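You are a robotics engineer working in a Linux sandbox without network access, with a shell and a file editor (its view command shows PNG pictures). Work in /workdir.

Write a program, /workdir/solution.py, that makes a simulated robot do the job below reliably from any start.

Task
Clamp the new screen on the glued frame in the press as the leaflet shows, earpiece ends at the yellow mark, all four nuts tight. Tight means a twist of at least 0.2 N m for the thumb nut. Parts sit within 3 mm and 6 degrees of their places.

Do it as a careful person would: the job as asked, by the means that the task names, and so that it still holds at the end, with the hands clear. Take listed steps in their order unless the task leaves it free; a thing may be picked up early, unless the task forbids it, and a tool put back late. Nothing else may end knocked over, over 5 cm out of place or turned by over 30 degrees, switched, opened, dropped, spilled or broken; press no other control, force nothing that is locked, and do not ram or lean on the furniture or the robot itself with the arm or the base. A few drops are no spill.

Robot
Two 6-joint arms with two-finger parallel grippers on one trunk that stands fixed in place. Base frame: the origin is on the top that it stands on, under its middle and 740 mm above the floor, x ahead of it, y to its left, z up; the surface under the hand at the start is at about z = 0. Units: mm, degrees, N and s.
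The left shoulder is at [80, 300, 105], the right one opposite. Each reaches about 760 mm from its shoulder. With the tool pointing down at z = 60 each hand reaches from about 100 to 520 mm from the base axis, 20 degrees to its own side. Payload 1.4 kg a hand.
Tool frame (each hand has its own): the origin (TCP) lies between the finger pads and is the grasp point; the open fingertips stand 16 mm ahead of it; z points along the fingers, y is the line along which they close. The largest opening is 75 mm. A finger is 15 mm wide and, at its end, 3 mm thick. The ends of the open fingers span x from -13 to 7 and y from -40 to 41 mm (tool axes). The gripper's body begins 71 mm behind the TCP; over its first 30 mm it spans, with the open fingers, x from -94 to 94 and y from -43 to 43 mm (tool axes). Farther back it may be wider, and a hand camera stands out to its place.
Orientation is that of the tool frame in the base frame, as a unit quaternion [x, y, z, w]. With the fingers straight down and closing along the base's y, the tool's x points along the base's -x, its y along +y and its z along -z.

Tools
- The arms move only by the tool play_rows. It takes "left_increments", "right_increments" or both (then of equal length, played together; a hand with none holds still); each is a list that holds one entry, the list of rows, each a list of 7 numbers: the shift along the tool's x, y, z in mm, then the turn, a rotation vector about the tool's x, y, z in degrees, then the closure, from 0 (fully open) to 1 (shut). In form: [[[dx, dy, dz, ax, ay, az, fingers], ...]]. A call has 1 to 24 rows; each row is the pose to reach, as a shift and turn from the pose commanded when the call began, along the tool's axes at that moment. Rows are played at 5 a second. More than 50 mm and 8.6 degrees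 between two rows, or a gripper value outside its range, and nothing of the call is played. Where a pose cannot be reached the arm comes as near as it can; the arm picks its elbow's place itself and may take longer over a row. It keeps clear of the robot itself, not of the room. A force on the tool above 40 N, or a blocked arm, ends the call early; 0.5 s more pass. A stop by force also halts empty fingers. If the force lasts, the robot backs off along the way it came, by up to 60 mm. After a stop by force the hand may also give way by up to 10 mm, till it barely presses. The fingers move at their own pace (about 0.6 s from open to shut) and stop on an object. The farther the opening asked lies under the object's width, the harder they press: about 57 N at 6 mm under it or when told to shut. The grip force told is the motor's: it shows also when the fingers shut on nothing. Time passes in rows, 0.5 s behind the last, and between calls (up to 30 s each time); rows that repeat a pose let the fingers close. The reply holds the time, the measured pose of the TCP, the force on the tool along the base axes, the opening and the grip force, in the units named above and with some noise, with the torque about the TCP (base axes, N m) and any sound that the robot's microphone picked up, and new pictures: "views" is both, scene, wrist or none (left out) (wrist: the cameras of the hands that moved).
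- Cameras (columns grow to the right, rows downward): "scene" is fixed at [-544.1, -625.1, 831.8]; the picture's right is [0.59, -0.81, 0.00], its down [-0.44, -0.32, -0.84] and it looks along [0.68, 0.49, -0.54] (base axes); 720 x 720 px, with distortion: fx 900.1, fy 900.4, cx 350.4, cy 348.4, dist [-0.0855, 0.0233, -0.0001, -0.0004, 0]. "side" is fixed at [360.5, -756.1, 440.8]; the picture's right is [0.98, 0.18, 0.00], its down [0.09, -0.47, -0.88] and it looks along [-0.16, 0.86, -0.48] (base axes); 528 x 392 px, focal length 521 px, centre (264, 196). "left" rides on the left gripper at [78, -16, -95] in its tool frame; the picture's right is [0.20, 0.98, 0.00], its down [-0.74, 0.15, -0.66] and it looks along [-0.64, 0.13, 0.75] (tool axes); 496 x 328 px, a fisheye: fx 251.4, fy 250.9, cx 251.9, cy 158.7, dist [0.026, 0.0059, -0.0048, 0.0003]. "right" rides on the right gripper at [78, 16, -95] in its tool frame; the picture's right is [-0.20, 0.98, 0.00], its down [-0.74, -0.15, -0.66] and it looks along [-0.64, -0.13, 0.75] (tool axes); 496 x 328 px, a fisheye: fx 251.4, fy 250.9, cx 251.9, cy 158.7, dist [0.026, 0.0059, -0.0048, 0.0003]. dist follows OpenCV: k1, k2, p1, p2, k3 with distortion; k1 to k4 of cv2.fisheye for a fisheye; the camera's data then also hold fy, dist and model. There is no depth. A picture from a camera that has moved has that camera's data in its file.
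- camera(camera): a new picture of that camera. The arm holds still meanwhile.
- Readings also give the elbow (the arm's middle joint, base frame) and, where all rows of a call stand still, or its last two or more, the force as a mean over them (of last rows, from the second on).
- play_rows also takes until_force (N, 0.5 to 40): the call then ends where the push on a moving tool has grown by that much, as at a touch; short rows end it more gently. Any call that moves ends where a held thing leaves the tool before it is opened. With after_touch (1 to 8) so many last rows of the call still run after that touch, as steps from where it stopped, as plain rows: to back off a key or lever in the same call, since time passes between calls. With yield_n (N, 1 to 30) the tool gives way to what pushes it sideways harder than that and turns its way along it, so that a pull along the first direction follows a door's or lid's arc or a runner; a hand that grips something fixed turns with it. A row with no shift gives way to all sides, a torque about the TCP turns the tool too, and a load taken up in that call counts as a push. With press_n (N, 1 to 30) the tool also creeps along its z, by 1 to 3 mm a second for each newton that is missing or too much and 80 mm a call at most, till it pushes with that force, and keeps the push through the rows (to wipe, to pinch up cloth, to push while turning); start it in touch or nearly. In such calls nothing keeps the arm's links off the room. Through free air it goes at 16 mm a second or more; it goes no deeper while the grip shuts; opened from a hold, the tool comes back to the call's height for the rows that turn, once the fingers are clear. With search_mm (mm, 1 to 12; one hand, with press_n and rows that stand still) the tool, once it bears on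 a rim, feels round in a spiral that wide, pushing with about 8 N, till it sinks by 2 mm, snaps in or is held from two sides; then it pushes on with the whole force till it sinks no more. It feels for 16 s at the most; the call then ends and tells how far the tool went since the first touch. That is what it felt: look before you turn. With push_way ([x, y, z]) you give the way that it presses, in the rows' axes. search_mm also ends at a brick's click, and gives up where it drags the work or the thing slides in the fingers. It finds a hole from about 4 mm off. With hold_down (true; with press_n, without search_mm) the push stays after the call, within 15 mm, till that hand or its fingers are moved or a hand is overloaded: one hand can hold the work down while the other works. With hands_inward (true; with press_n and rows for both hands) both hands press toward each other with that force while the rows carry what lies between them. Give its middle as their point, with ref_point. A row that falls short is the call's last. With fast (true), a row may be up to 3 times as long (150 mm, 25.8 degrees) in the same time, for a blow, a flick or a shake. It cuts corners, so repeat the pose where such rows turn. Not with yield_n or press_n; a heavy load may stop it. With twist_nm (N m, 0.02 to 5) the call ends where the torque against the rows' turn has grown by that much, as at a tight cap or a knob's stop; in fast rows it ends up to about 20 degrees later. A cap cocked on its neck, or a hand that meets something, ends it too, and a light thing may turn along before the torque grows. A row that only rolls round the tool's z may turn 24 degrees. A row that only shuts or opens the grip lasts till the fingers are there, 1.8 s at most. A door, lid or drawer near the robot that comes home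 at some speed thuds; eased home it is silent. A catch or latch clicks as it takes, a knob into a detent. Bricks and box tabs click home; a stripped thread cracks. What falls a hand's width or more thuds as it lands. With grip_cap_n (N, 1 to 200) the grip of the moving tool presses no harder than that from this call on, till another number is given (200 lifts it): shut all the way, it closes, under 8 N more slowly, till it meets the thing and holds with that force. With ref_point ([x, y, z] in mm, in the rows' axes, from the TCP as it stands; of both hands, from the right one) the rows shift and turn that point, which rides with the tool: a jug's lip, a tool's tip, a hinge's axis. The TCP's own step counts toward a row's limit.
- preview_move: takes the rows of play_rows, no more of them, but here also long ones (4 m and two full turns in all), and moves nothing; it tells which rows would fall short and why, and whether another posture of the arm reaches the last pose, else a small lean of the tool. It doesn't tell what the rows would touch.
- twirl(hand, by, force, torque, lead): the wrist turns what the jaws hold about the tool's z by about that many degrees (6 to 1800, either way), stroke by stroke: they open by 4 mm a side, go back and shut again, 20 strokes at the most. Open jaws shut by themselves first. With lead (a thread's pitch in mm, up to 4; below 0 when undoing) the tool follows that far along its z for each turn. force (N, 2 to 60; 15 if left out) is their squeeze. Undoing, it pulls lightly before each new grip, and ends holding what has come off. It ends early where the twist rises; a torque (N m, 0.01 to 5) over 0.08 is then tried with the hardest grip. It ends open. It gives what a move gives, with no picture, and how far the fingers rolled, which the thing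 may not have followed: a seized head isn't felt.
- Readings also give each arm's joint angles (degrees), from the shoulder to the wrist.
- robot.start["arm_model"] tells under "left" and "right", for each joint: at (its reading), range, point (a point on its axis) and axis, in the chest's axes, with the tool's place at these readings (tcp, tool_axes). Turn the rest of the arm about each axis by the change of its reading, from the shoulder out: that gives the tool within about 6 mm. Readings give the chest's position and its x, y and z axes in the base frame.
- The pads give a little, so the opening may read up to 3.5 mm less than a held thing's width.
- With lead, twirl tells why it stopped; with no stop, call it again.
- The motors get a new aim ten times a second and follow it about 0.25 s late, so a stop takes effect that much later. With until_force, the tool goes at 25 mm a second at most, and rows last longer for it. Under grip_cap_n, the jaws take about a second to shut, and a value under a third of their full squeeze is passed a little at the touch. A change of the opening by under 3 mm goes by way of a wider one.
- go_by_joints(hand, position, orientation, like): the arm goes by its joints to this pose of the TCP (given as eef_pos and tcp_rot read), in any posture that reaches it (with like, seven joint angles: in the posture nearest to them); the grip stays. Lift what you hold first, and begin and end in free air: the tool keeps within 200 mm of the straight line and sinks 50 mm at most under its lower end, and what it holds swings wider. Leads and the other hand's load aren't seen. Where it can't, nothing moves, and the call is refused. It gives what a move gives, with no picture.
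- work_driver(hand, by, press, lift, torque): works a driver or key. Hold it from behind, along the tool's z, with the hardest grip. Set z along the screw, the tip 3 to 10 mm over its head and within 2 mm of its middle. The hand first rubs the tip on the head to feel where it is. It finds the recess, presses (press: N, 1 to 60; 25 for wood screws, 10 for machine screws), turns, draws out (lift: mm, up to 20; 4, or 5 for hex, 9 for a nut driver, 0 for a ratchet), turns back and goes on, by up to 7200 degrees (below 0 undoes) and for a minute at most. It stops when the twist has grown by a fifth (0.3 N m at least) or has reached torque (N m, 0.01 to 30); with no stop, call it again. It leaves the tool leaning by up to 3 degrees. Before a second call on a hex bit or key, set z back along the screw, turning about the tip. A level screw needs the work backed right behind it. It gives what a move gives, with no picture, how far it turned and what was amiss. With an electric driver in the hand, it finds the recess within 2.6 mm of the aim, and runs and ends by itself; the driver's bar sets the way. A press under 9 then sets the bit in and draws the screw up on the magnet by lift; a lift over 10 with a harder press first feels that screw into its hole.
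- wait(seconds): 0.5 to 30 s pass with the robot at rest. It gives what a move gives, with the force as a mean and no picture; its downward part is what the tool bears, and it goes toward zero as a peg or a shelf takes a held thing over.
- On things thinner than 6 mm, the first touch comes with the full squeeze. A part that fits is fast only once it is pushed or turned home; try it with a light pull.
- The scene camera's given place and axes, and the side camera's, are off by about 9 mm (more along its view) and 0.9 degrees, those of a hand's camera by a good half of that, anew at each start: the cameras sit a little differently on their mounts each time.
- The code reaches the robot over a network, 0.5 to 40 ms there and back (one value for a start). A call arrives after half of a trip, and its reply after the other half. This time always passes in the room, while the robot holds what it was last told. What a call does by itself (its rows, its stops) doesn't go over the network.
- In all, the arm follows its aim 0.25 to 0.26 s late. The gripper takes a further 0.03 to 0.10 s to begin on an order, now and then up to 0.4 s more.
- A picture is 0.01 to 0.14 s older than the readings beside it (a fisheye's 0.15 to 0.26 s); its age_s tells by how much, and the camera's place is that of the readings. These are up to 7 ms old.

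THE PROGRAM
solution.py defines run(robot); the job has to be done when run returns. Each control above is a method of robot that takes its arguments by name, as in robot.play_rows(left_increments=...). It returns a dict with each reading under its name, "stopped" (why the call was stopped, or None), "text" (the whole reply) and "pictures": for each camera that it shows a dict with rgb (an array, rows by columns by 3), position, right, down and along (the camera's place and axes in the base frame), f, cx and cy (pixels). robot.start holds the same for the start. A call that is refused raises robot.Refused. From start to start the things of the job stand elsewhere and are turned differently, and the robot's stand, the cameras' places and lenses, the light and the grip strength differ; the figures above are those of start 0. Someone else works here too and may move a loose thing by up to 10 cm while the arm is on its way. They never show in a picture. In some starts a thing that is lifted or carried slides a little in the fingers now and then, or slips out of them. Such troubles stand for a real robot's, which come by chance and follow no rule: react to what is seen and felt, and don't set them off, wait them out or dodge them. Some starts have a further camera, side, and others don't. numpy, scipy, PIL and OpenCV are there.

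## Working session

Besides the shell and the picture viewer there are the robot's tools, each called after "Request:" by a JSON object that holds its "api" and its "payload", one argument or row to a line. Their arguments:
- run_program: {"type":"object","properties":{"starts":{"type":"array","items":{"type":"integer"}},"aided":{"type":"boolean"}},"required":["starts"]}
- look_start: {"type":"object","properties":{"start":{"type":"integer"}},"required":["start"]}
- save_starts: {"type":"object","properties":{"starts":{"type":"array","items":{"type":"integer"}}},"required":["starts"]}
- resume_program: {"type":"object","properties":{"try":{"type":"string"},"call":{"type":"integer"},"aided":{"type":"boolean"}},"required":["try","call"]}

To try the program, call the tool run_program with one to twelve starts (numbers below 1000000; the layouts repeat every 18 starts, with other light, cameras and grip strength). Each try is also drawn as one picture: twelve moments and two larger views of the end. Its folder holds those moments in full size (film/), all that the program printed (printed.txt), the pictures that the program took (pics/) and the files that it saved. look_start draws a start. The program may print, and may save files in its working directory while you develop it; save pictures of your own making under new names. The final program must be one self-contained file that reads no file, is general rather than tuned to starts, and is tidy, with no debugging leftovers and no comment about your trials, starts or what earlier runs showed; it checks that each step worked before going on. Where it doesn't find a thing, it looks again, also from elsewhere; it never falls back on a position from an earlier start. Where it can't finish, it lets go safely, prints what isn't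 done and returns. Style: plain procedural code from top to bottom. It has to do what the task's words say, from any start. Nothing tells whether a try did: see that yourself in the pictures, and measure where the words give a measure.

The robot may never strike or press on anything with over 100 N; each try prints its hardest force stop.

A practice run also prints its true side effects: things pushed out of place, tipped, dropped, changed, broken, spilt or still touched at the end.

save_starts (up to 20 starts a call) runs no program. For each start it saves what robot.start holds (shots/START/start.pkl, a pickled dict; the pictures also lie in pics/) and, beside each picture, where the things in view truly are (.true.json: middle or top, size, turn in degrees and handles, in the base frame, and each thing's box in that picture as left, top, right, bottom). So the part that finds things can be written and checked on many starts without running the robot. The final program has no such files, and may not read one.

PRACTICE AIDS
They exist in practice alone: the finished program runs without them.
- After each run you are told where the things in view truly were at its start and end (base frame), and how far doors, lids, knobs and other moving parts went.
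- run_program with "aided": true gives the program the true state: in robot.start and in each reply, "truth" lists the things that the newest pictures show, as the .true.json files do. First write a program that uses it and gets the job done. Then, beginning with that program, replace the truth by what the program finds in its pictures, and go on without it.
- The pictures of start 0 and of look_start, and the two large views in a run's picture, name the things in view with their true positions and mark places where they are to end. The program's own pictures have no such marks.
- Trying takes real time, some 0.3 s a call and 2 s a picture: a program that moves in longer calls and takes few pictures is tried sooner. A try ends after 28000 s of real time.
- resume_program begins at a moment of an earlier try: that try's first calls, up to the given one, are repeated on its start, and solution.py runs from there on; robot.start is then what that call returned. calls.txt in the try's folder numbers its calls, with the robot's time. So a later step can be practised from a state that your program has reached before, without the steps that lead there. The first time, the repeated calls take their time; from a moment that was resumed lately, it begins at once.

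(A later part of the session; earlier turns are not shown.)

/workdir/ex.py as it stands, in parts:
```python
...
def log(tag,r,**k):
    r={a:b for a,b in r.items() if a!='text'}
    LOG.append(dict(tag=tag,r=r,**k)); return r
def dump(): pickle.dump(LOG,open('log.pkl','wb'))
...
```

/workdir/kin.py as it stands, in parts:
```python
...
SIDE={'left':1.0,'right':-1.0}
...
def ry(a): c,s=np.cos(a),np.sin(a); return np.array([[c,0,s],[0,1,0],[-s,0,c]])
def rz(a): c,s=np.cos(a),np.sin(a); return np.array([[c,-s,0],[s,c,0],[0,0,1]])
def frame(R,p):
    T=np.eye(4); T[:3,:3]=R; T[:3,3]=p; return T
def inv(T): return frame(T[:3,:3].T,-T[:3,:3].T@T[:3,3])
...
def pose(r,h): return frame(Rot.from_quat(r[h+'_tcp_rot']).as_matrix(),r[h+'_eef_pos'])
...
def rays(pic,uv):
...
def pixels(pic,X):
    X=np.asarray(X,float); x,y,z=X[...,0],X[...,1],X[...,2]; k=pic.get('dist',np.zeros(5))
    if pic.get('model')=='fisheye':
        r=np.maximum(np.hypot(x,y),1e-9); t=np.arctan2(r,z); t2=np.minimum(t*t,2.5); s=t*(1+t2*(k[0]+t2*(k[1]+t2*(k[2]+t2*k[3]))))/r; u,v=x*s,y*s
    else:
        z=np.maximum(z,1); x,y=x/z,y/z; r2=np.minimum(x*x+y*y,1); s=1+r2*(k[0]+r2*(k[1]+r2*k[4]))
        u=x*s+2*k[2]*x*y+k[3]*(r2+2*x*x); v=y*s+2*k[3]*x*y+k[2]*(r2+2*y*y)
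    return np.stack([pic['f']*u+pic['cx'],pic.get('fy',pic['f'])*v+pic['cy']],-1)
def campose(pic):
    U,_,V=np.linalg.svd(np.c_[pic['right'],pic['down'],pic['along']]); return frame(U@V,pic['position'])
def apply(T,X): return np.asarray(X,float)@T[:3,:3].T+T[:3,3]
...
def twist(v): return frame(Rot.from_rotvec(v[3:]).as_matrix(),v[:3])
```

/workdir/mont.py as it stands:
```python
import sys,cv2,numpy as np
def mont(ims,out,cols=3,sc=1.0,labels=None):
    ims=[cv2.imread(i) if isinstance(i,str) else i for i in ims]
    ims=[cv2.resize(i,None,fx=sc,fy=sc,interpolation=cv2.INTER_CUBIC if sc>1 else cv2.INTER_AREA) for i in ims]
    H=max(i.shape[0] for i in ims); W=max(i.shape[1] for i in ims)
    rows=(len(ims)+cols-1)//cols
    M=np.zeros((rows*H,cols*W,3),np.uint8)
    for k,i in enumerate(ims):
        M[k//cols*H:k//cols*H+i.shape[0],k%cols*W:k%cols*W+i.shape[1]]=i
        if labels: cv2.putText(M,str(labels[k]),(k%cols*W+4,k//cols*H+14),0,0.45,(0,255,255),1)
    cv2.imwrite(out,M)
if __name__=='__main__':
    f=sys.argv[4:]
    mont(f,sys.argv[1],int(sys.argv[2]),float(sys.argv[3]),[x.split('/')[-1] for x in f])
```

View /workdir/v/a.png

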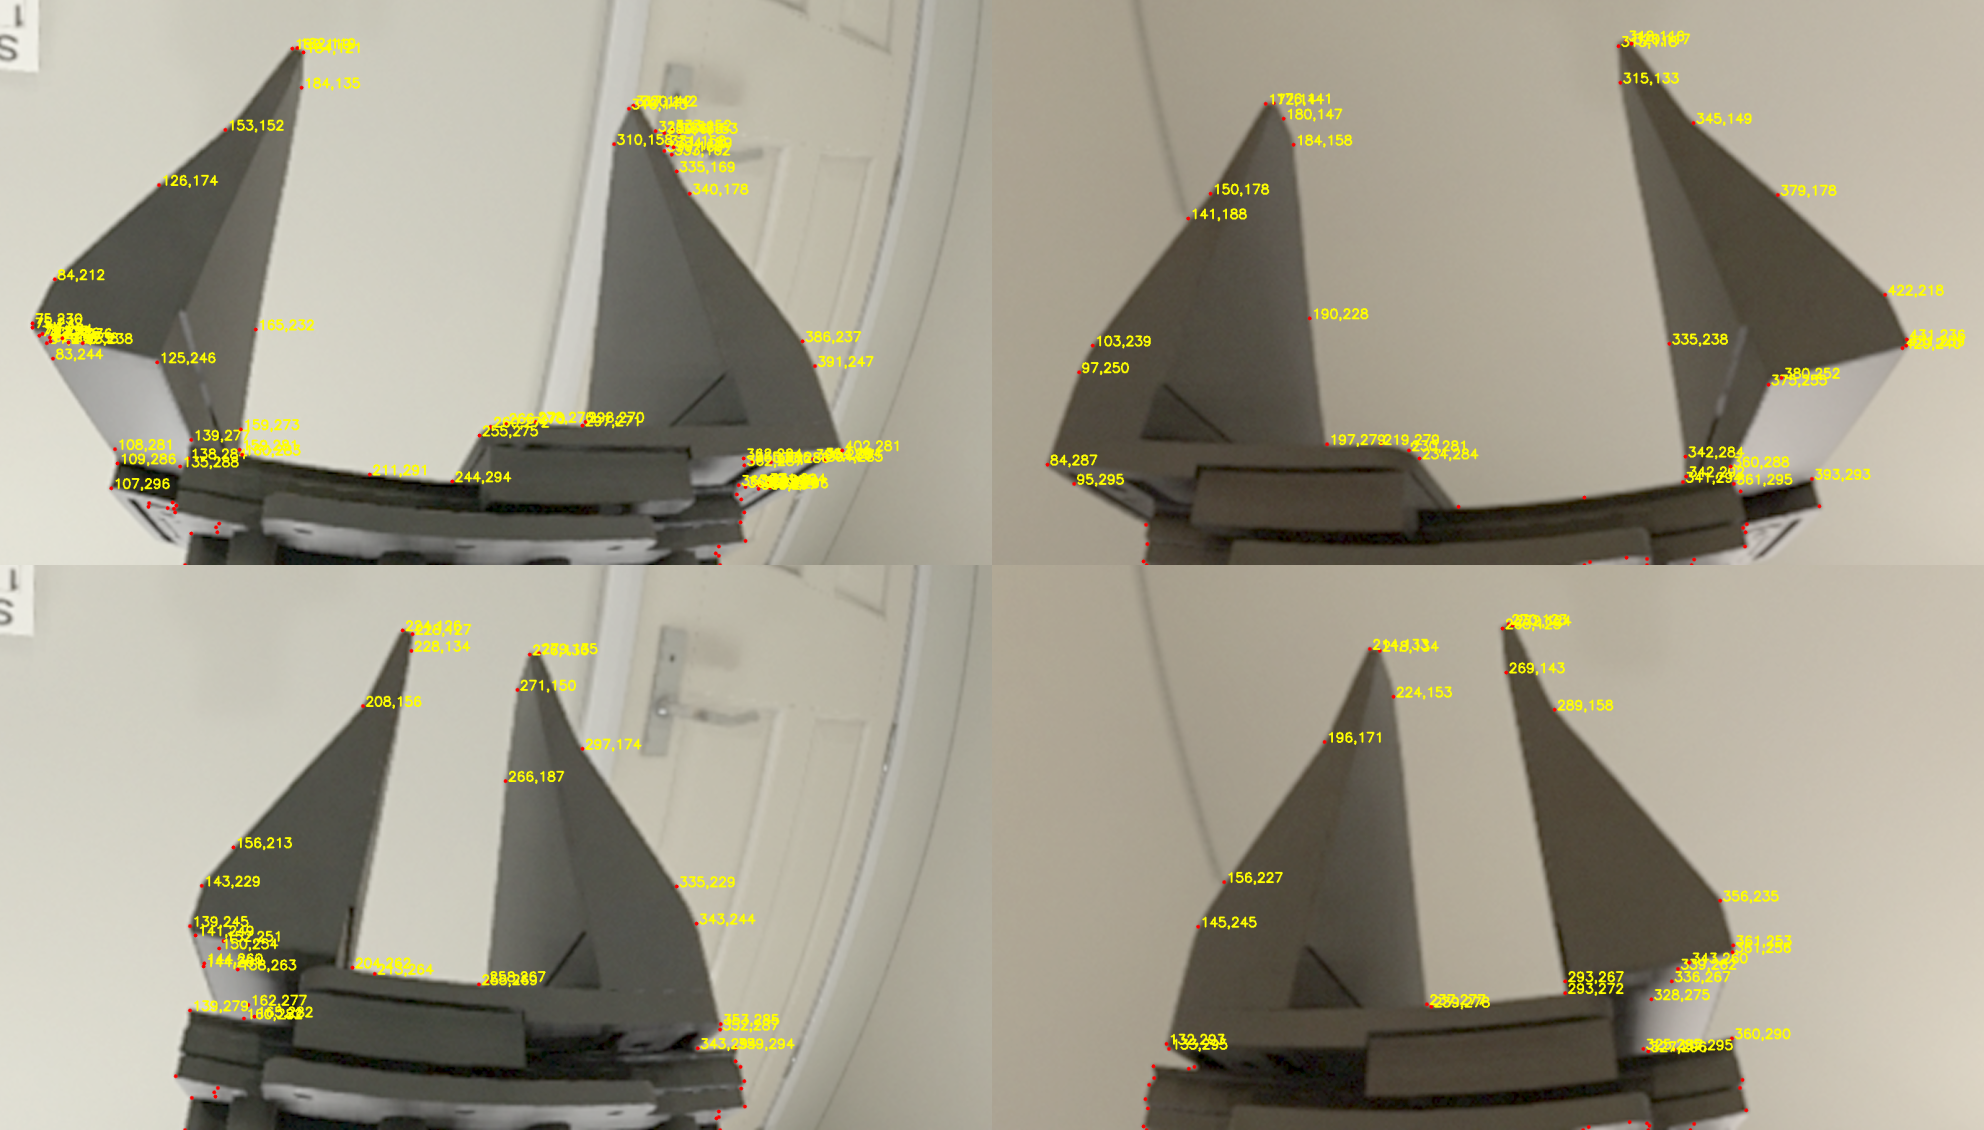

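```bash
cd /workdir; cat > vis.py <<'E'
from kin import *
def edge_offsets(chan,uv,normal,reach,sign=1):
    s=np.arange(-reach-1.5,reach+1.6,0.5); tang=normal[:,::-1]*[1,-1]; prof=0
    for a in(-0.8,0,0.8):
        g=(uv+a*tang)[:,None]+s[None,:,None]*normal[:,None]
        prof=prof+cv2.remap(chan,g.astype(np.float32),None,cv2.INTER_LINEAR,borderMode=cv2.BORDER_REPLICATE)/3
    d=(prof[:,:-3]-prof[:,3:]); d=d*sign if sign else np.abs(d); s=(s[:-3]+s[3:])/2
    peak=(d[:,1:-1]>=d[:,:-2])&(d[:,1:-1]>=d[:,2:])
    k=np.argmax(np.where(peak,d[:,1:-1]*(1-0.4*np.abs(s[1:-1])/reach),-1e9),1)+1; i=np.arange(len(k))
    a,b,c=d[i,k-1],d[i,k],d[i,k+1]
    return s[k]+0.25*(a-c)/np.minimum(a-2*b+c,-1e-9),np.where(peak[i,k-1],b,0)
def along(P,step,closed=False,margin=0.0):
    P=np.asarray(P,float); Q=np.roll(P,-1,0); X=[];D=[]
    for a,b in list(zip(P,Q))[:None if closed else -1]:
        l=np.linalg.norm(b-a); n=max(1,int(round((l-2*margin)/step)))
        X.append(a+(b-a)*((margin+(l-2*margin)*(np.arange(n)+0.5)/n)/l)[:,None]); D.append(np.tile((b-a)/l,(n,1)))
    return np.vstack(X),np.vstack(D)
def normals(pic,X,D):
    uv=pixels(pic,X); t=pixels(pic,X+0.2*D)-uv; t/=np.maximum(np.linalg.norm(t,axis=1),1e-9)[:,None]
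    return uv,t[:,::-1]*[-1,1]
def nominal_mount(h):
    s=SIDE[h]; a=np.array([-0.643,0.131*s,0.755]); r=np.array([0.2*s,0.98,0]); a/=np.linalg.norm(a); r-=a*(r@a); r/=np.linalg.norm(r)
    return frame(np.c_[r,np.cross(a,r),a],[78,-16*s,-95.2])
E
cat > t6.py <<'E'
from vis import *
from mont import mont
from scipy.optimize import least_squares
np.set_printoptions(precision=2,suppress=True,linewidth=160)
V=[]
for k,s in enumerate((7,0,3,16)):
    L=pickle.load(open(f'runs/004_start{s}/log.pkl','rb'))
    for e in L:
        if e['tag']=='fing':
            for j,h in enumerate(SIDE):
                p=e['r']['pictures'][h]; V.append(dict(c=2*k+j,h=h,p=p,w=e['r'][h+'_gripper_width'],g=p['rgb'].astype(np.float32).mean(2),N=inv(pose(e['r'],h))@campose(p)))
for h in SIDE: 
    N=np.mean([v['N'] for v in V if v['h']==h],0); print(np.round(N,4).tolist())
p=V[0]['p']; N=nominal_mount('left')
def tri(a,b,sg):
    o1=N[:3,3]-[0,sg*74.7/2,0]; o2=N[:3,3]-[0,sg*25.9/2,0]; d=rays(p,[a,b])@N[:3,:3].T
    t=np.linalg.lstsq(np.c_[d[0],-d[1]],o2-o1,rcond=None)[0]; return (o1+t[0]*d[0]+o2+t[1]*d[1])/2
A=np.array([tri(a,b,-1) for a,b in[((160,273),(204,259)),((184,135),(228,138)),((184.5,120),(228,126.5)),((180,119),(224,126)),((153,152),(208,156)),((84,212),(143,229)),((75,230),(139,245))]])
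B=np.array([tri(a,b,1) for a,b in[((297,271),(258,267)),((310,158),(271,150)),((316,142.5),(276,135)),((320,142),(280,135)),((338,175),(297,174)),((388,241),(340,238)),((402,281),(353,285))]])
print(A);print(B)
pickle.dump(V,open('v/fing.pkl','wb'))
E
python3 t6.py
```

```text
[[0.2026, -0.7389, -0.6426, 77.8557], [0.9793, 0.1532, 0.1326, -16.3243], [0.0005, -0.6562, 0.7546, -95.2417], [0.0, 0.0, 0.0, 1.0]]
[[-0.2027, -0.7388, -0.6428, 77.6325], [0.9792, -0.1523, -0.1337, 16.1161], [0.0008, -0.6565, 0.7543, -95.4226], [0.0, 0.0, 0.0, 1.0]]
[[-33.75  -1.01 -47.35]
 [ -5.23   0.45  15.2 ]
 [  0.09  -0.64  20.2 ]
 [  1.3   -2.86  18.5 ]
 [  5.54  -7.62 -14.27]
 [  0.11 -26.21 -49.49]
 [  2.23 -25.23 -57.92]]
[[-57.63   2.27 -32.71]
 [ -9.38  -0.01  16.92]
 [  0.26   0.68  19.45]
 [  1.24   2.73  18.98]
 [ -6.32  12.48  -0.85]
 [  3.63  20.97 -47.27]
 [  0.62  24.13 -65.45]]
```

```bash
cd /workdir; python3 - <<'E'
import re
s=open('vis.py').read()
i=s.index('def nominal_mount')
s=s[:i]+'''def nominal_mount(h):
    turn=rz(np.radians(-11.69*SIDE[h]))
    return frame(turn@ry(np.radians(-41.0))@rz(np.pi/2),turn@[79.5,0,-95.3])
'''
open('vis.py','w').write(s)
E
cat > t7.py <<'E'
from vis import *
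from mont import mont
from scipy.optimize import least_squares
np.set_printoptions(precision=2,suppress=True,linewidth=160)
print(nominal_mount('left').round(4))
V=pickle.load(open('v/fing.pkl','rb'))
A0=np.array([[-33.75,0,-47.35],[-5.23,0,15.2],[0.5,0,19.5],[0.5,-2.5,19],[2,-9,-10],[1,-24,-49.5],[1,-25.2,-57.9]])
B0=np.array([[-37,0,-50],[-7,0,16],[0.5,0,19.5],[0.5,2.5,19],[0,11,-6],[1,22,-47],[1,24.1,-65.45]])
NS=[16,3,1,7,12,3]
def pts(A,B,w,h):
    X=[];D=[];S=[]
    for P,sg in((A,-1),(B,1)):
        P=(P+[0,sg*w/2,0])*[1,SIDE[h],1]
        for k,n in enumerate(NS):
            if k<2 and w<20: continue
            f=(np.arange(n)+0.5)/n
            if k==0: f=0.15+0.85*f
            X.append(P[k]+(P[k+1]-P[k])*f[:,None]); d=P[k+1]-P[k]; D.append(np.tile(d/np.linalg.norm(d)*sg*SIDE[h],(n,1)))
    return np.vstack(X),np.vstack(D)
def mount(x,v): return nominal_mount(v['h'])@twist(x[42+6*v['c']:48+6*v['c']])
def model(x,v):
    X,D=pts(x[:21].reshape(7,3),x[21:42].reshape(7,3),v['w'],v['h']); Mi=inv(mount(x,v)); return apply(Mi,X),D@Mi[:3,:3].T
x=np.r_[A0.ravel(),B0.ravel(),np.zeros(48)]; x0=x.copy()
sig=np.r_[np.tile(np.array([[10,.05,10],[5,.05,5],[5,.05,5],[5,2,5],[5,5,5],[10,10,10],[10,10,10]]).ravel(),2),np.tile([3,3,3,.006,.006,.006],8)]
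for it,reach in enumerate((20,14,10,6,4,3,2,2)):
    obs=[]
    for v in V:
        uv,n=normals(v['p'],*model(x,v)); o,st=edge_offsets(v['g'],uv,n,reach,-1); obs.append((uv+o[:,None]*n,n,st>8))
    def res(x):
        r=[((pixels(v['p'],model(x,v)[0])-t)*n).sum(1)[ok] for v,(t,n,ok) in zip(V,obs)]
        r=np.concatenate(r); s=max(reach/8,0.25)
        return np.r_[np.sign(r)*np.sqrt(np.log1p((r/s)**2))*0.5,(x-x0)/(sig*np.where(np.arange(len(x))<42,0.05 if it<3 else 1,1))]
    x=least_squares(res,x,max_nfev=8).x
    r=np.concatenate([((pixels(v['p'],model(x,v)[0])-t)*n).sum(1)[ok] for v,(t,n,ok) in zip(V,obs)]); print(reach,len(r),np.median(np.abs(r)))
print(x[:21].reshape(7,3).round(2).tolist());print(x[21:42].reshape(7,3).round(2).tolist()); m=x[42:].reshape(8,6).copy(); m[:,3:]*=57.3; print(m)
ims=[]
for v in V[::5][:6]:
    im=cv2.resize(cv2.cvtColor(v['p']['rgb'],cv2.COLOR_RGB2BGR),None,fx=2,fy=2)
    for u in pixels(v['p'],model(x,v)[0]): cv2.circle(im,(int(u[0]*2+1),int(u[1]*2+1)),1,(0,0,255),-1)
    ims.append(im[180:,100:900])
mont(ims,'v/a.png',2,1)
E
time python3 t7.py
```

```text
[[  0.2   -0.74  -0.64  77.85]
 [  0.98   0.15   0.13 -16.11]
 [  0.    -0.66   0.75 -95.3 ]
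 [  0.     0.     0.     1.  ]]
20 652 8.587677299896137
14 480 5.655043050604576
10 418 4.58149565684851
6 296 2.313944408970988
4 277 1.4083269636155937
3 289 0.9307823311312518
2 251 0.521900181351519
2 268 0.3737923738050517
[[-35.95, 0.0, -46.38], [-1.56, 0.0, 15.5], [-2.77, -0.0, 19.29], [-4.74, -1.19, 19.06], [9.58, -2.05, -15.38], [-7.3, -11.82, -58.19], [-4.82, -27.44, -59.18]]
[[-53.28, -0.0, -39.62], [-12.65, -0.0, 16.36], [2.48, 0.0, 18.84], [3.89, 1.73, 20.35], [-0.65, 5.38, -8.12], [2.62, 22.1, -45.19], [-2.16, 20.05, -65.64]]
[[-4.25  1.95 -1.9  -0.13 -0.19  0.02]
 [-3.02  1.17  1.05  0.   -0.02  0.15]
 [-0.19 -1.9   1.57  0.05  0.11  0.08]
 [ 0.6  -4.19 -1.45  0.1  -0.   -0.03]
 [-1.93 -5.75  1.24  0.15 -0.02  0.  ]
 [-3.63  1.26  0.78  0.01 -0.13  0.01]
 [ 2.82  1.77 -1.77 -0.09  0.13 -0.04]
 [-4.14  3.55  1.27 -0.01  0.06  0.2 ]]
real	0m38.482s
user	0m44.285s
sys	0m0.151s
```

View /workdir/v/a.png

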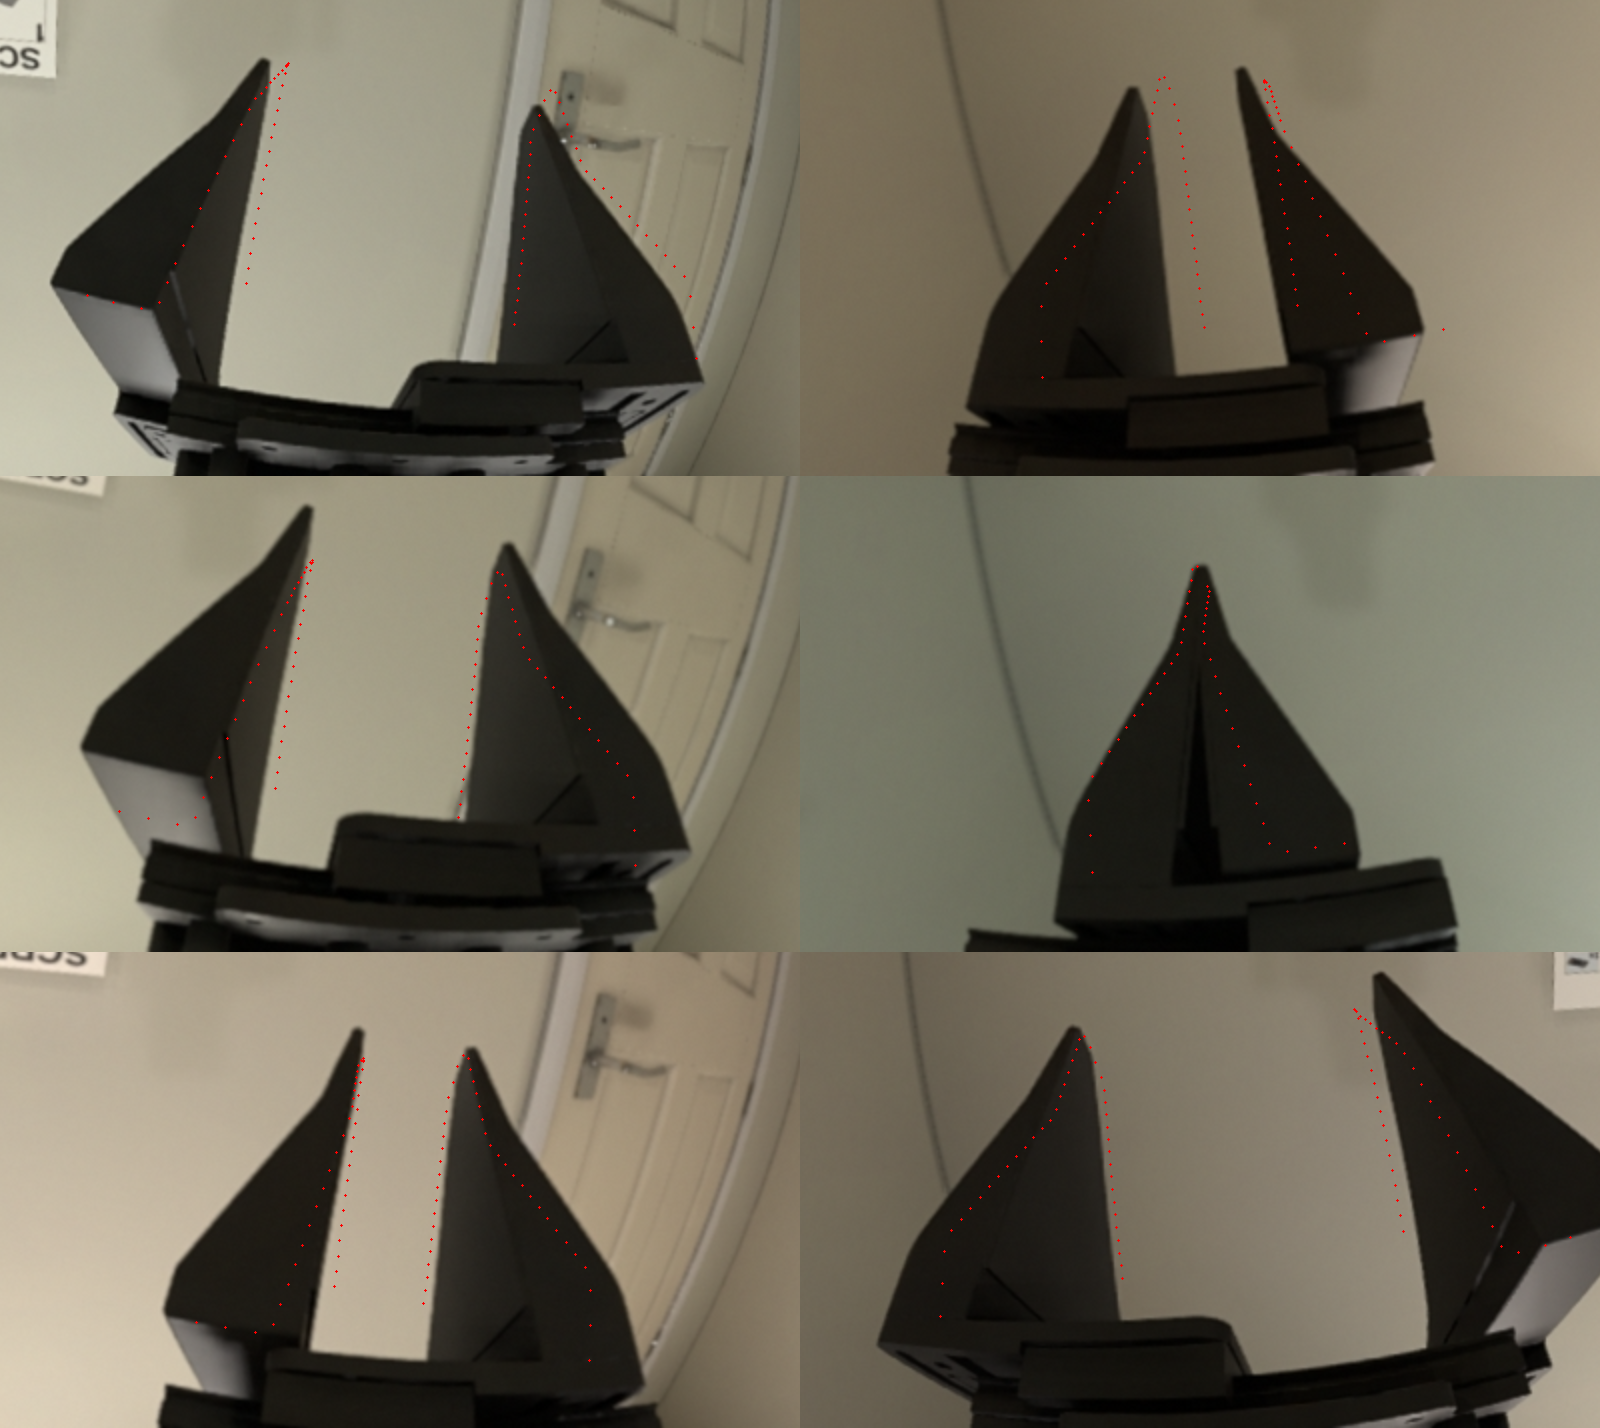

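```bash
cd /workdir; sed -i "s/edge_offsets(v\['g'\],uv,n,reach,-1)/edge_offsets(v['g'],uv,n,reach,1)/" t7.py; python3 t7.py
```

```text
[[  0.2   -0.74  -0.64  77.85]
 [  0.98   0.15   0.13 -16.11]
 [  0.    -0.66   0.75 -95.3 ]
 [  0.     0.     0.     1.  ]]
20 2244 1.5100750028995962
14 2376 1.195669339753853
10 2382 1.0440069024448053
6 2322 0.40909425826154966
4 2384 0.37157324073659304
3 2370 0.3423962970898442
2 2339 0.33580786198885504
2 2341 0.32289887770396125
[[-39.26, -0.06, -39.46], [-9.7, -0.04, 13.08], [1.93, 0.01, 15.21], [7.4, -1.33, 16.61], [8.52, -7.06, -15.48], [8.73, -23.84, -55.7], [8.34, -23.98, -59.18]]
[[-49.07, 0.03, -42.82], [-6.68, 0.04, 13.79], [1.0, 0.01, 15.15], [8.13, 0.47, 15.31], [8.8, 5.61, -15.42], [8.56, 20.9, -51.74], [7.08, 21.96, -66.26]]
[[ 0.66 -0.65 -5.05  0.23  0.13 -0.09]
 [ 3.61 -0.76  1.79  0.16  0.01  0.32]
 [-0.4   5.43  4.47 -0.28  0.11 -0.43]
 [ 0.16 -5.06  5.12 -0.24 -0.15 -0.01]
 [-1.82 -3.48  6.61  0.15  0.05  0.09]
 [ 2.91  2.71 -3.11  0.11  0.33 -0.11]
 [-4.97 -3.97 -4.39  0.2  -0.21 -0.05]
 [-5.52  5.12  9.95 -0.25 -0.03  0.11]]
```

View /workdir/v/a.png

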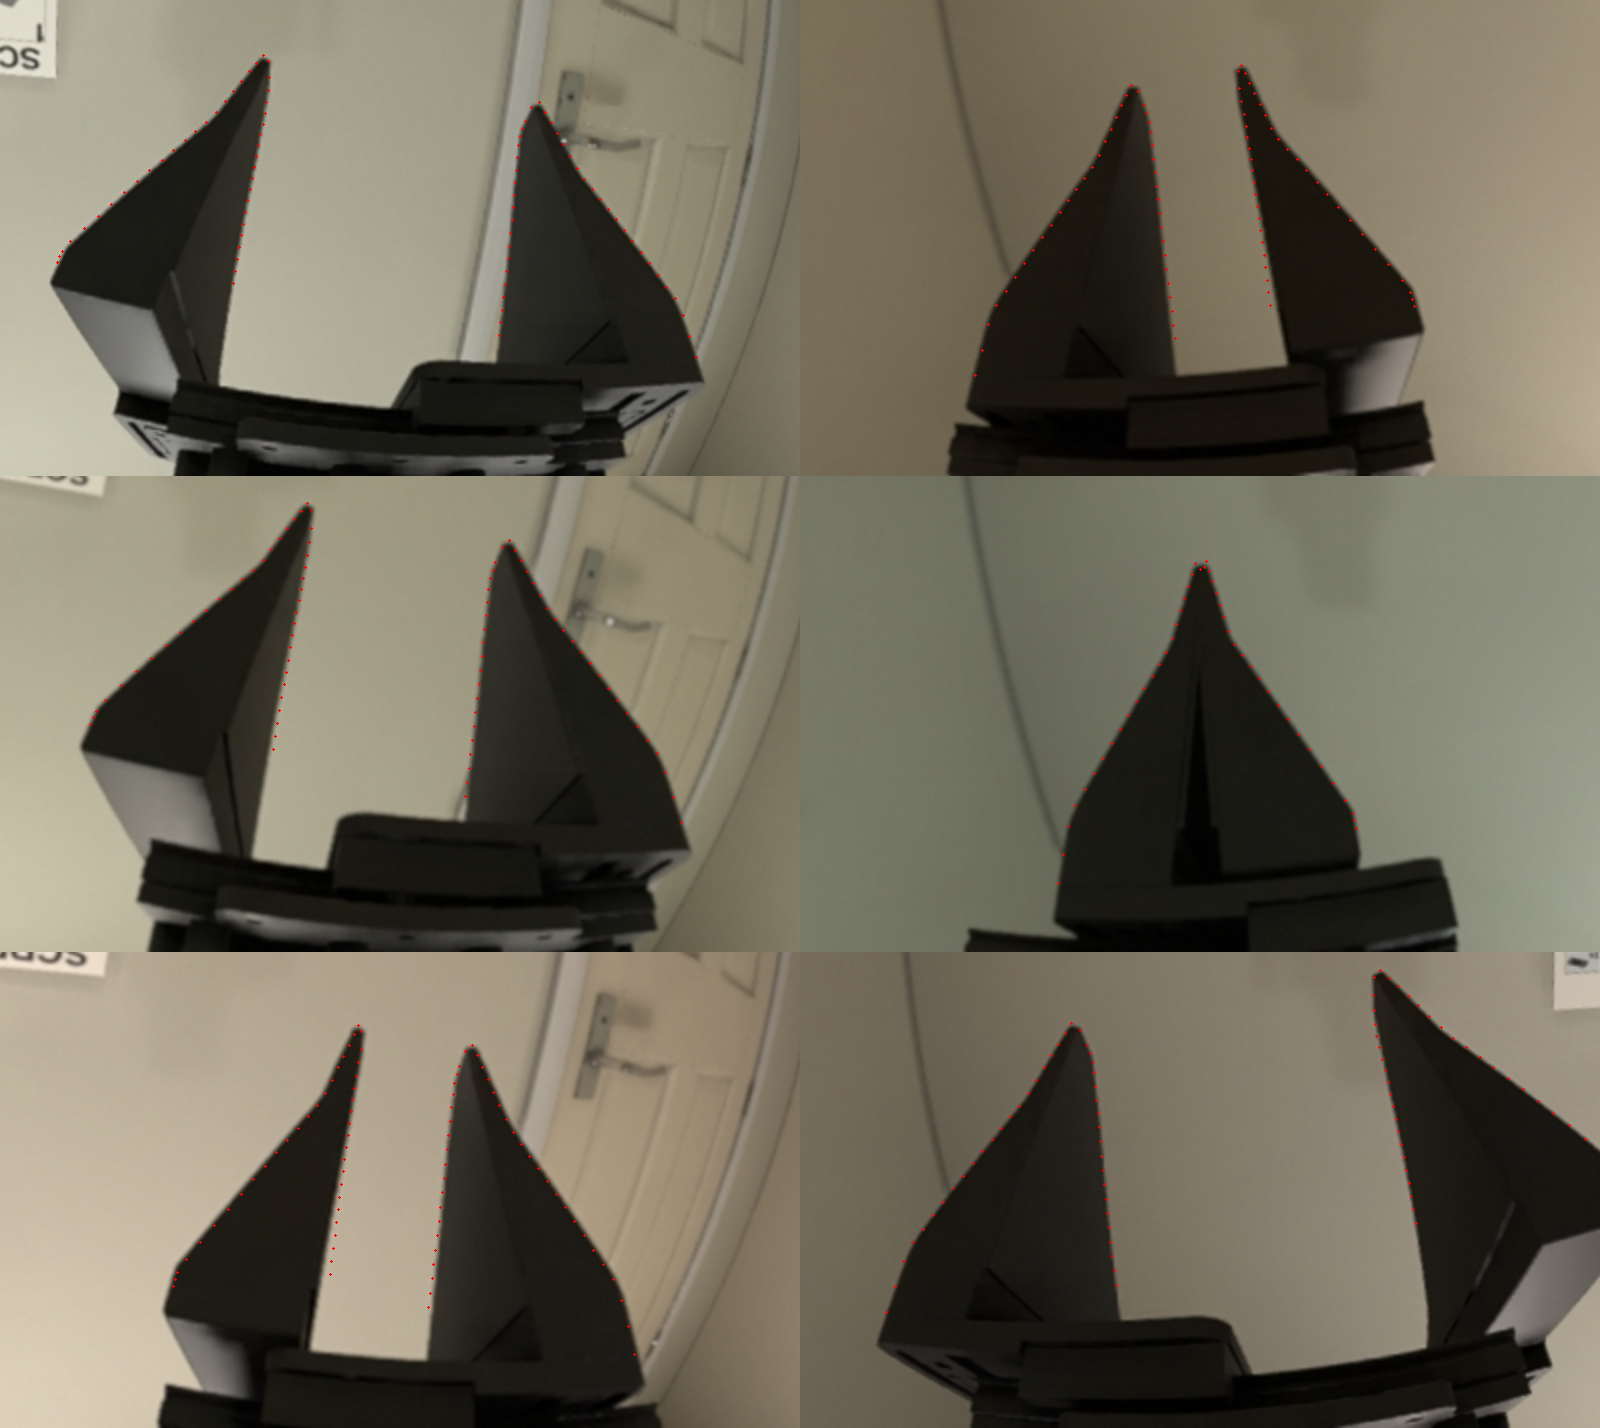

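```bash
cd /workdir; cat > t7.py <<'E'
from vis import *
from mont import mont
from scipy.optimize import least_squares
np.set_printoptions(precision=2,suppress=True,linewidth=160)
V=pickle.load(open('v/fing.pkl','rb'))
B0=np.array([[-42,1.5,-42],[-8,0,15.5],[7,0,16],[7,2,16],[8,7,-13],[8,22,-50],[8,23,-58]],float)
NS=[16,4,1,7,12,2]
def pts(B,w,h):
    X=[];D=[]
    for sg in(-1,1):
        P=(B+[0,w/2,0])*[1,sg,1]
        for k,n in enumerate(NS):
            if k<2 and w<20: continue
            f=(np.arange(n)+0.5)/n
            if k==0: f=0.1+0.9*f
            X.append(P[k]+(P[k+1]-P[k])*f[:,None]); d=P[k+1]-P[k]; D.append(np.tile(d/np.linalg.norm(d)*sg,(n,1)))
    return np.vstack(X),np.vstack(D)
def mount(x,v): return nominal_mount(v['h'])@twist(x[21+6*v['c']:27+6*v['c']])
def model(x,v):
    X,D=pts(x[:21].reshape(7,3),v['w'],v['h']); Mi=inv(mount(x,v)); return apply(Mi,X),D@Mi[:3,:3].T
x=np.r_[B0.ravel(),np.zeros(48)]; x0=x.copy()
sig=np.r_[np.array([[10,3,10],[5,1,5],[.2,1,.2],[.5,2,.5],[5,5,5],[10,10,10],[10,10,3]]).ravel(),np.tile([4,4,5,.006,.006,.006],8)]
for it,reach in enumerate((20,14,10,6,4,3,2,2,2,2,2,2)):
    obs=[]
    for v in V:
        uv,n=normals(v['p'],*model(x,v)); o,st=edge_offsets(v['g'],uv,n,reach,1); obs.append((uv+o[:,None]*n,n,st>8))
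    def rr(x): return np.concatenate([((pixels(v['p'],model(x,v)[0])-t)*n).sum(1)[ok] for v,(t,n,ok) in zip(V,obs)])
    sg=sig*np.where(np.arange(len(x))<21,0.02 if it<3 else 1,1)
    r0=rr(x); J=np.array([(rr(x+np.eye(len(x))[i]*sig[i]*1e-3)-r0)/1e-3 for i in range(len(x))]).T/sig; d=np.zeros(len(x))
    for _ in range(10):
        r=r0+J@d; w=1/(1+(r/max(reach/6,0.3))**2)/0.5**2
        d=np.linalg.solve(J.T@(J*w[:,None])+np.diag(1/sg**2),-J.T@(w*r0)-(x-x0)/sg**2)
    x=x+d; r=rr(x); print(reach,len(r),np.median(np.abs(r)),np.percentile(np.abs(r),90))
print(x[:21].reshape(7,3).round(2).tolist()); m=x[21:].reshape(8,6).copy(); m[:,3:]*=57.3; print(m)
pickle.dump({(s,h):mount(x,dict(h=h,c=2*k+j)) for k,s in enumerate((7,0,3,16)) for j,h in enumerate(SIDE)},open('v/mounts.pkl','wb'))
for v in V[:8]:
    uv,n=normals(v['p'],*model(x,v)); o,st=edge_offsets(v['g'],uv,n,3,1); print(v['h'],v['w'],' '.join(f'{a*10:.0f}' for a in o[::2]))
E
python3 t7.py
```

```text
20 2212 0.5835593218764283 1.5873939928284224
14 2368 0.463883453609254 1.097997267300544
10 2368 0.461340174209774 1.120151713396826
6 2368 0.3572703340989058 1.007898759574948
4 2361 0.32570217459833073 1.0660372251178754
3 2360 0.294162377172764 1.1196208294559538
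2 2340 0.2807795195626063 1.135436948398214
2 2340 0.2797912460468066 1.1404520988245332
2 2339 0.2775799776213588 1.136527028245294
2 2339 0.28068293771783615 1.1396836688907275
2 2339 0.2774279554981768 1.1399972801163427
2 2339 0.2796426492514301 1.13360627297469
[[-48.71, 1.99, -35.94], [-5.76, -0.3, 13.32], [6.95, 0.17, 16.01], [7.25, 2.81, 15.79], [9.33, 6.69, -14.43], [9.96, 21.31, -50.96], [4.49, 26.38, -57.52]]
[[ 2.48 -1.39 -5.96  0.47 -0.49 -0.22]
 [ 1.63 -2.    0.84  0.11  0.76  0.21]
 [ 1.41  4.48  3.92 -0.16 -0.55 -0.53]
 [-1.74 -6.03  4.47 -0.06  0.55  0.01]
 [-0.05 -4.47  5.95  0.27 -0.63  0.  ]
 [ 1.14  1.9  -4.2   0.26  0.98 -0.01]
 [-3.26 -4.71 -5.39  0.44 -0.82 -0.17]
 [-6.96  4.08  9.63 -0.17  0.47  0.36]]
left 74.7 1 -0 0 0 -1 -1 -2 5 7 1 3 1 0 1 -1 1 1 2 2 3 -8 1 2 -3 -2 0 -3 -2 2 -1 -2 -2 -1 3 3 1 1 0 -0 1 2 4
right 75.1 -1 -1 -4 -4 -3 -7 -4 0 -4 -6 -1 2 6 8 5 5 6 6 7 7 12 1 -0 0 0 -2 -2 -2 6 6 1 0 2 1 1 -1 0 1 1 2 3 -10
left 50.0 -0 -2 -4 -2 -3 -5 -4 3 5 2 1 1 -1 -3 -4 -3 -2 -3 -2 -3 -9 -2 0 1 2 -5 -3 -3 -0 1 -3 -1 2 0 1 -1 -1 -2 -2 -3 -3 0
right 49.7 2 3 2 4 2 -1 -0 8 6 -1 1 -1 -0 0 -2 -2 -4 -4 -4 -4 2 6 4 3 2 2 0 -1 7 9 8 1 -2 -4 -7 -10 -10 -9 -10 -10 -10 -19
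left 25.9 2 2 2 -3 -3 -2 -3 2 2 -2 1 -2 -5 -9 -12 -13 -12 -14 -14 -15 -17 7 5 4 -2 -3 -2 -2 7 5 -0 3 -1 -2 -3 -7 -6 -9 -9 -11 -13 -8
right 26.0 4 3 3 2 1 0 1 4 3 -0 0 -1 -2 -4 -6 -6 -7 -9 -10 -10 -6 -1 -4 -3 -5 -5 -6 -7 -6 -9 -7 -3 -1 -5 -11 -14 -14 -15 -17 -18 -18 -21
left 0.0 4 19 11 7 2 1 2 1 1 -0 2 1 17 15 11 6 5 5 2 1 1 7
right 0.1 -1 19 15 14 7 7 6 4 3 1 9 1 22 15 8 2 2 2 -0 0 -1 4
```

```bash
cd /workdir; python3 - <<'E'
s=open('t7.py').read()
s=s.replace("""    for sg in(-1,1):
        P=(B+[0,w/2,0])*[1,sg,1]""","""    for sg in(-1,1):
        P=(B+sg*SIDE[h]*DF+[0,w/2,0])*[1,sg,1]""").replace("def pts(B,w,h):","def pts(B,DF,w,h):")
s=s.replace("pts(x[:21].reshape(7,3),v['w'],v['h'])","pts(x[:21].reshape(7,3),x[69:90].reshape(7,3),v['w']+x[90+int(round(v['w']/25))],v['h'])")
s=s.replace("np.zeros(48)]","np.zeros(48+21+4)]").replace("8)]\nfor it","8),np.array([[2,2,2],[1,.3,1],[.1,.02,.1],[.1,.1,.1],[1,1,1],[2,2,2],[2,2,2]]).ravel(),[2,2,2,0.01]]\nfor it")
s=s.replace("np.arange(len(x))<21,","(np.arange(len(x))<21)|(np.arange(len(x))>=69),").replace("m=x[21:].","print(x[69:90].reshape(7,3).round(2).tolist(),x[90:]); m=x[21:69].")
s=s.replace("; r=rr(x); print(reach,","; r=rr(x)\nprint(reach,")
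open('t7.py','w').write(s)
E
python3 t7.py
```

```text
2 2359 0.12551105930978942 0.3587627977923363
[[-49.48, 2.33, -35.28], [-7.16, -0.09, 12.26], [6.97, 0.23, 16.0], [7.13, 2.94, 15.88], [7.37, 7.66, -11.76], [7.26, 24.41, -51.64], [6.15, 25.3, -58.02]]
[[-0.0, -0.17, 0.01], [1.28, -0.01, 1.47], [-0.03, 0.0, -0.02], [0.04, 0.0, -0.02], [0.21, -0.24, -0.05], [0.06, -1.22, 2.26], [-0.64, -0.48, 0.07]] [-2.6  -0.16 -0.06  0.  ]
[[ 0.9  -1.79 -6.32  0.28  0.11 -0.03]
 [ 3.43 -2.21  0.62  0.01  0.06  0.08]
 [-0.16  4.53  3.49 -0.22  0.07 -0.33]
 [-0.16 -6.65  4.24 -0.35 -0.1  -0.15]
 [-1.6  -4.89  5.71  0.07  0.03  0.28]
 [ 2.82  1.69 -4.41  0.14  0.35 -0.21]
 [-5.09 -5.26 -5.56  0.2  -0.13  0.06]
 [-6.05  4.72  9.36  0.05  0.1   0.21]]
left 74.7 2 2 1 -0 1 -1 -2 3 6 -4 2 -0 -1 -0 -1 -1 -1 -0 -1 -1 0 2 3 -1 -1 1 0 -0 3 0 1 0 -3 -1 -2 -0 -1 -2 -2 -2 -2 -0
right 75.1 0 1 -2 -2 -1 -6 -2 2 -2 -4 -0 -0 2 2 1 1 1 1 1 0 3 1 -1 0 -1 -1 -1 -4 2 3 -3 0 1 1 1 0 1 0 1 2 1 2
left 50.0 -0 -1 0 -3 -4 -3 -3 -1 4 -1 -0 1 1 1 2 2 2 1 2 1 3 -3 -2 -1 1 -3 -4 -3 -0 2 -3 -0 3 1 1 2 2 1 1 0 1 1
right 49.7 1 3 1 3 2 -2 -0 8 6 -1 1 -1 -1 -1 -1 -1 -2 -3 -2 -3 1 6 3 3 4 2 2 0 6 9 7 1 -2 -2 -2 -3 -3 -3 -4 -2 -3 -4
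left 25.9 2 2 0 0 -1 0 0 0 4 0 2 -1 0 1 -1 0 0 1 1 1 0 3 2 2 -4 -4 -4 -3 6 4 -1 4 0 0 1 -1 1 1 1 0 -1 -0
right 26.0 1 0 -0 -0 -1 -2 -0 3 2 -1 0 1 0 -0 -0 0 1 -0 0 0 1 -1 -5 -5 -4 -5 -5 -4 -6 -6 -8 -2 -0 0 -0 -0 1 1 2 1 1 0
left 0.0 2 1 -3 -2 -0 -0 -1 -0 -1 -1 -2 1 -0 -1 -1 -2 1 -0 -0 -1 -1 -3
right 0.1 -4 3 1 0 -1 0 0 -1 0 -1 -1 -2 1 -0 -1 1 2 0 -0 1 1 -0
```

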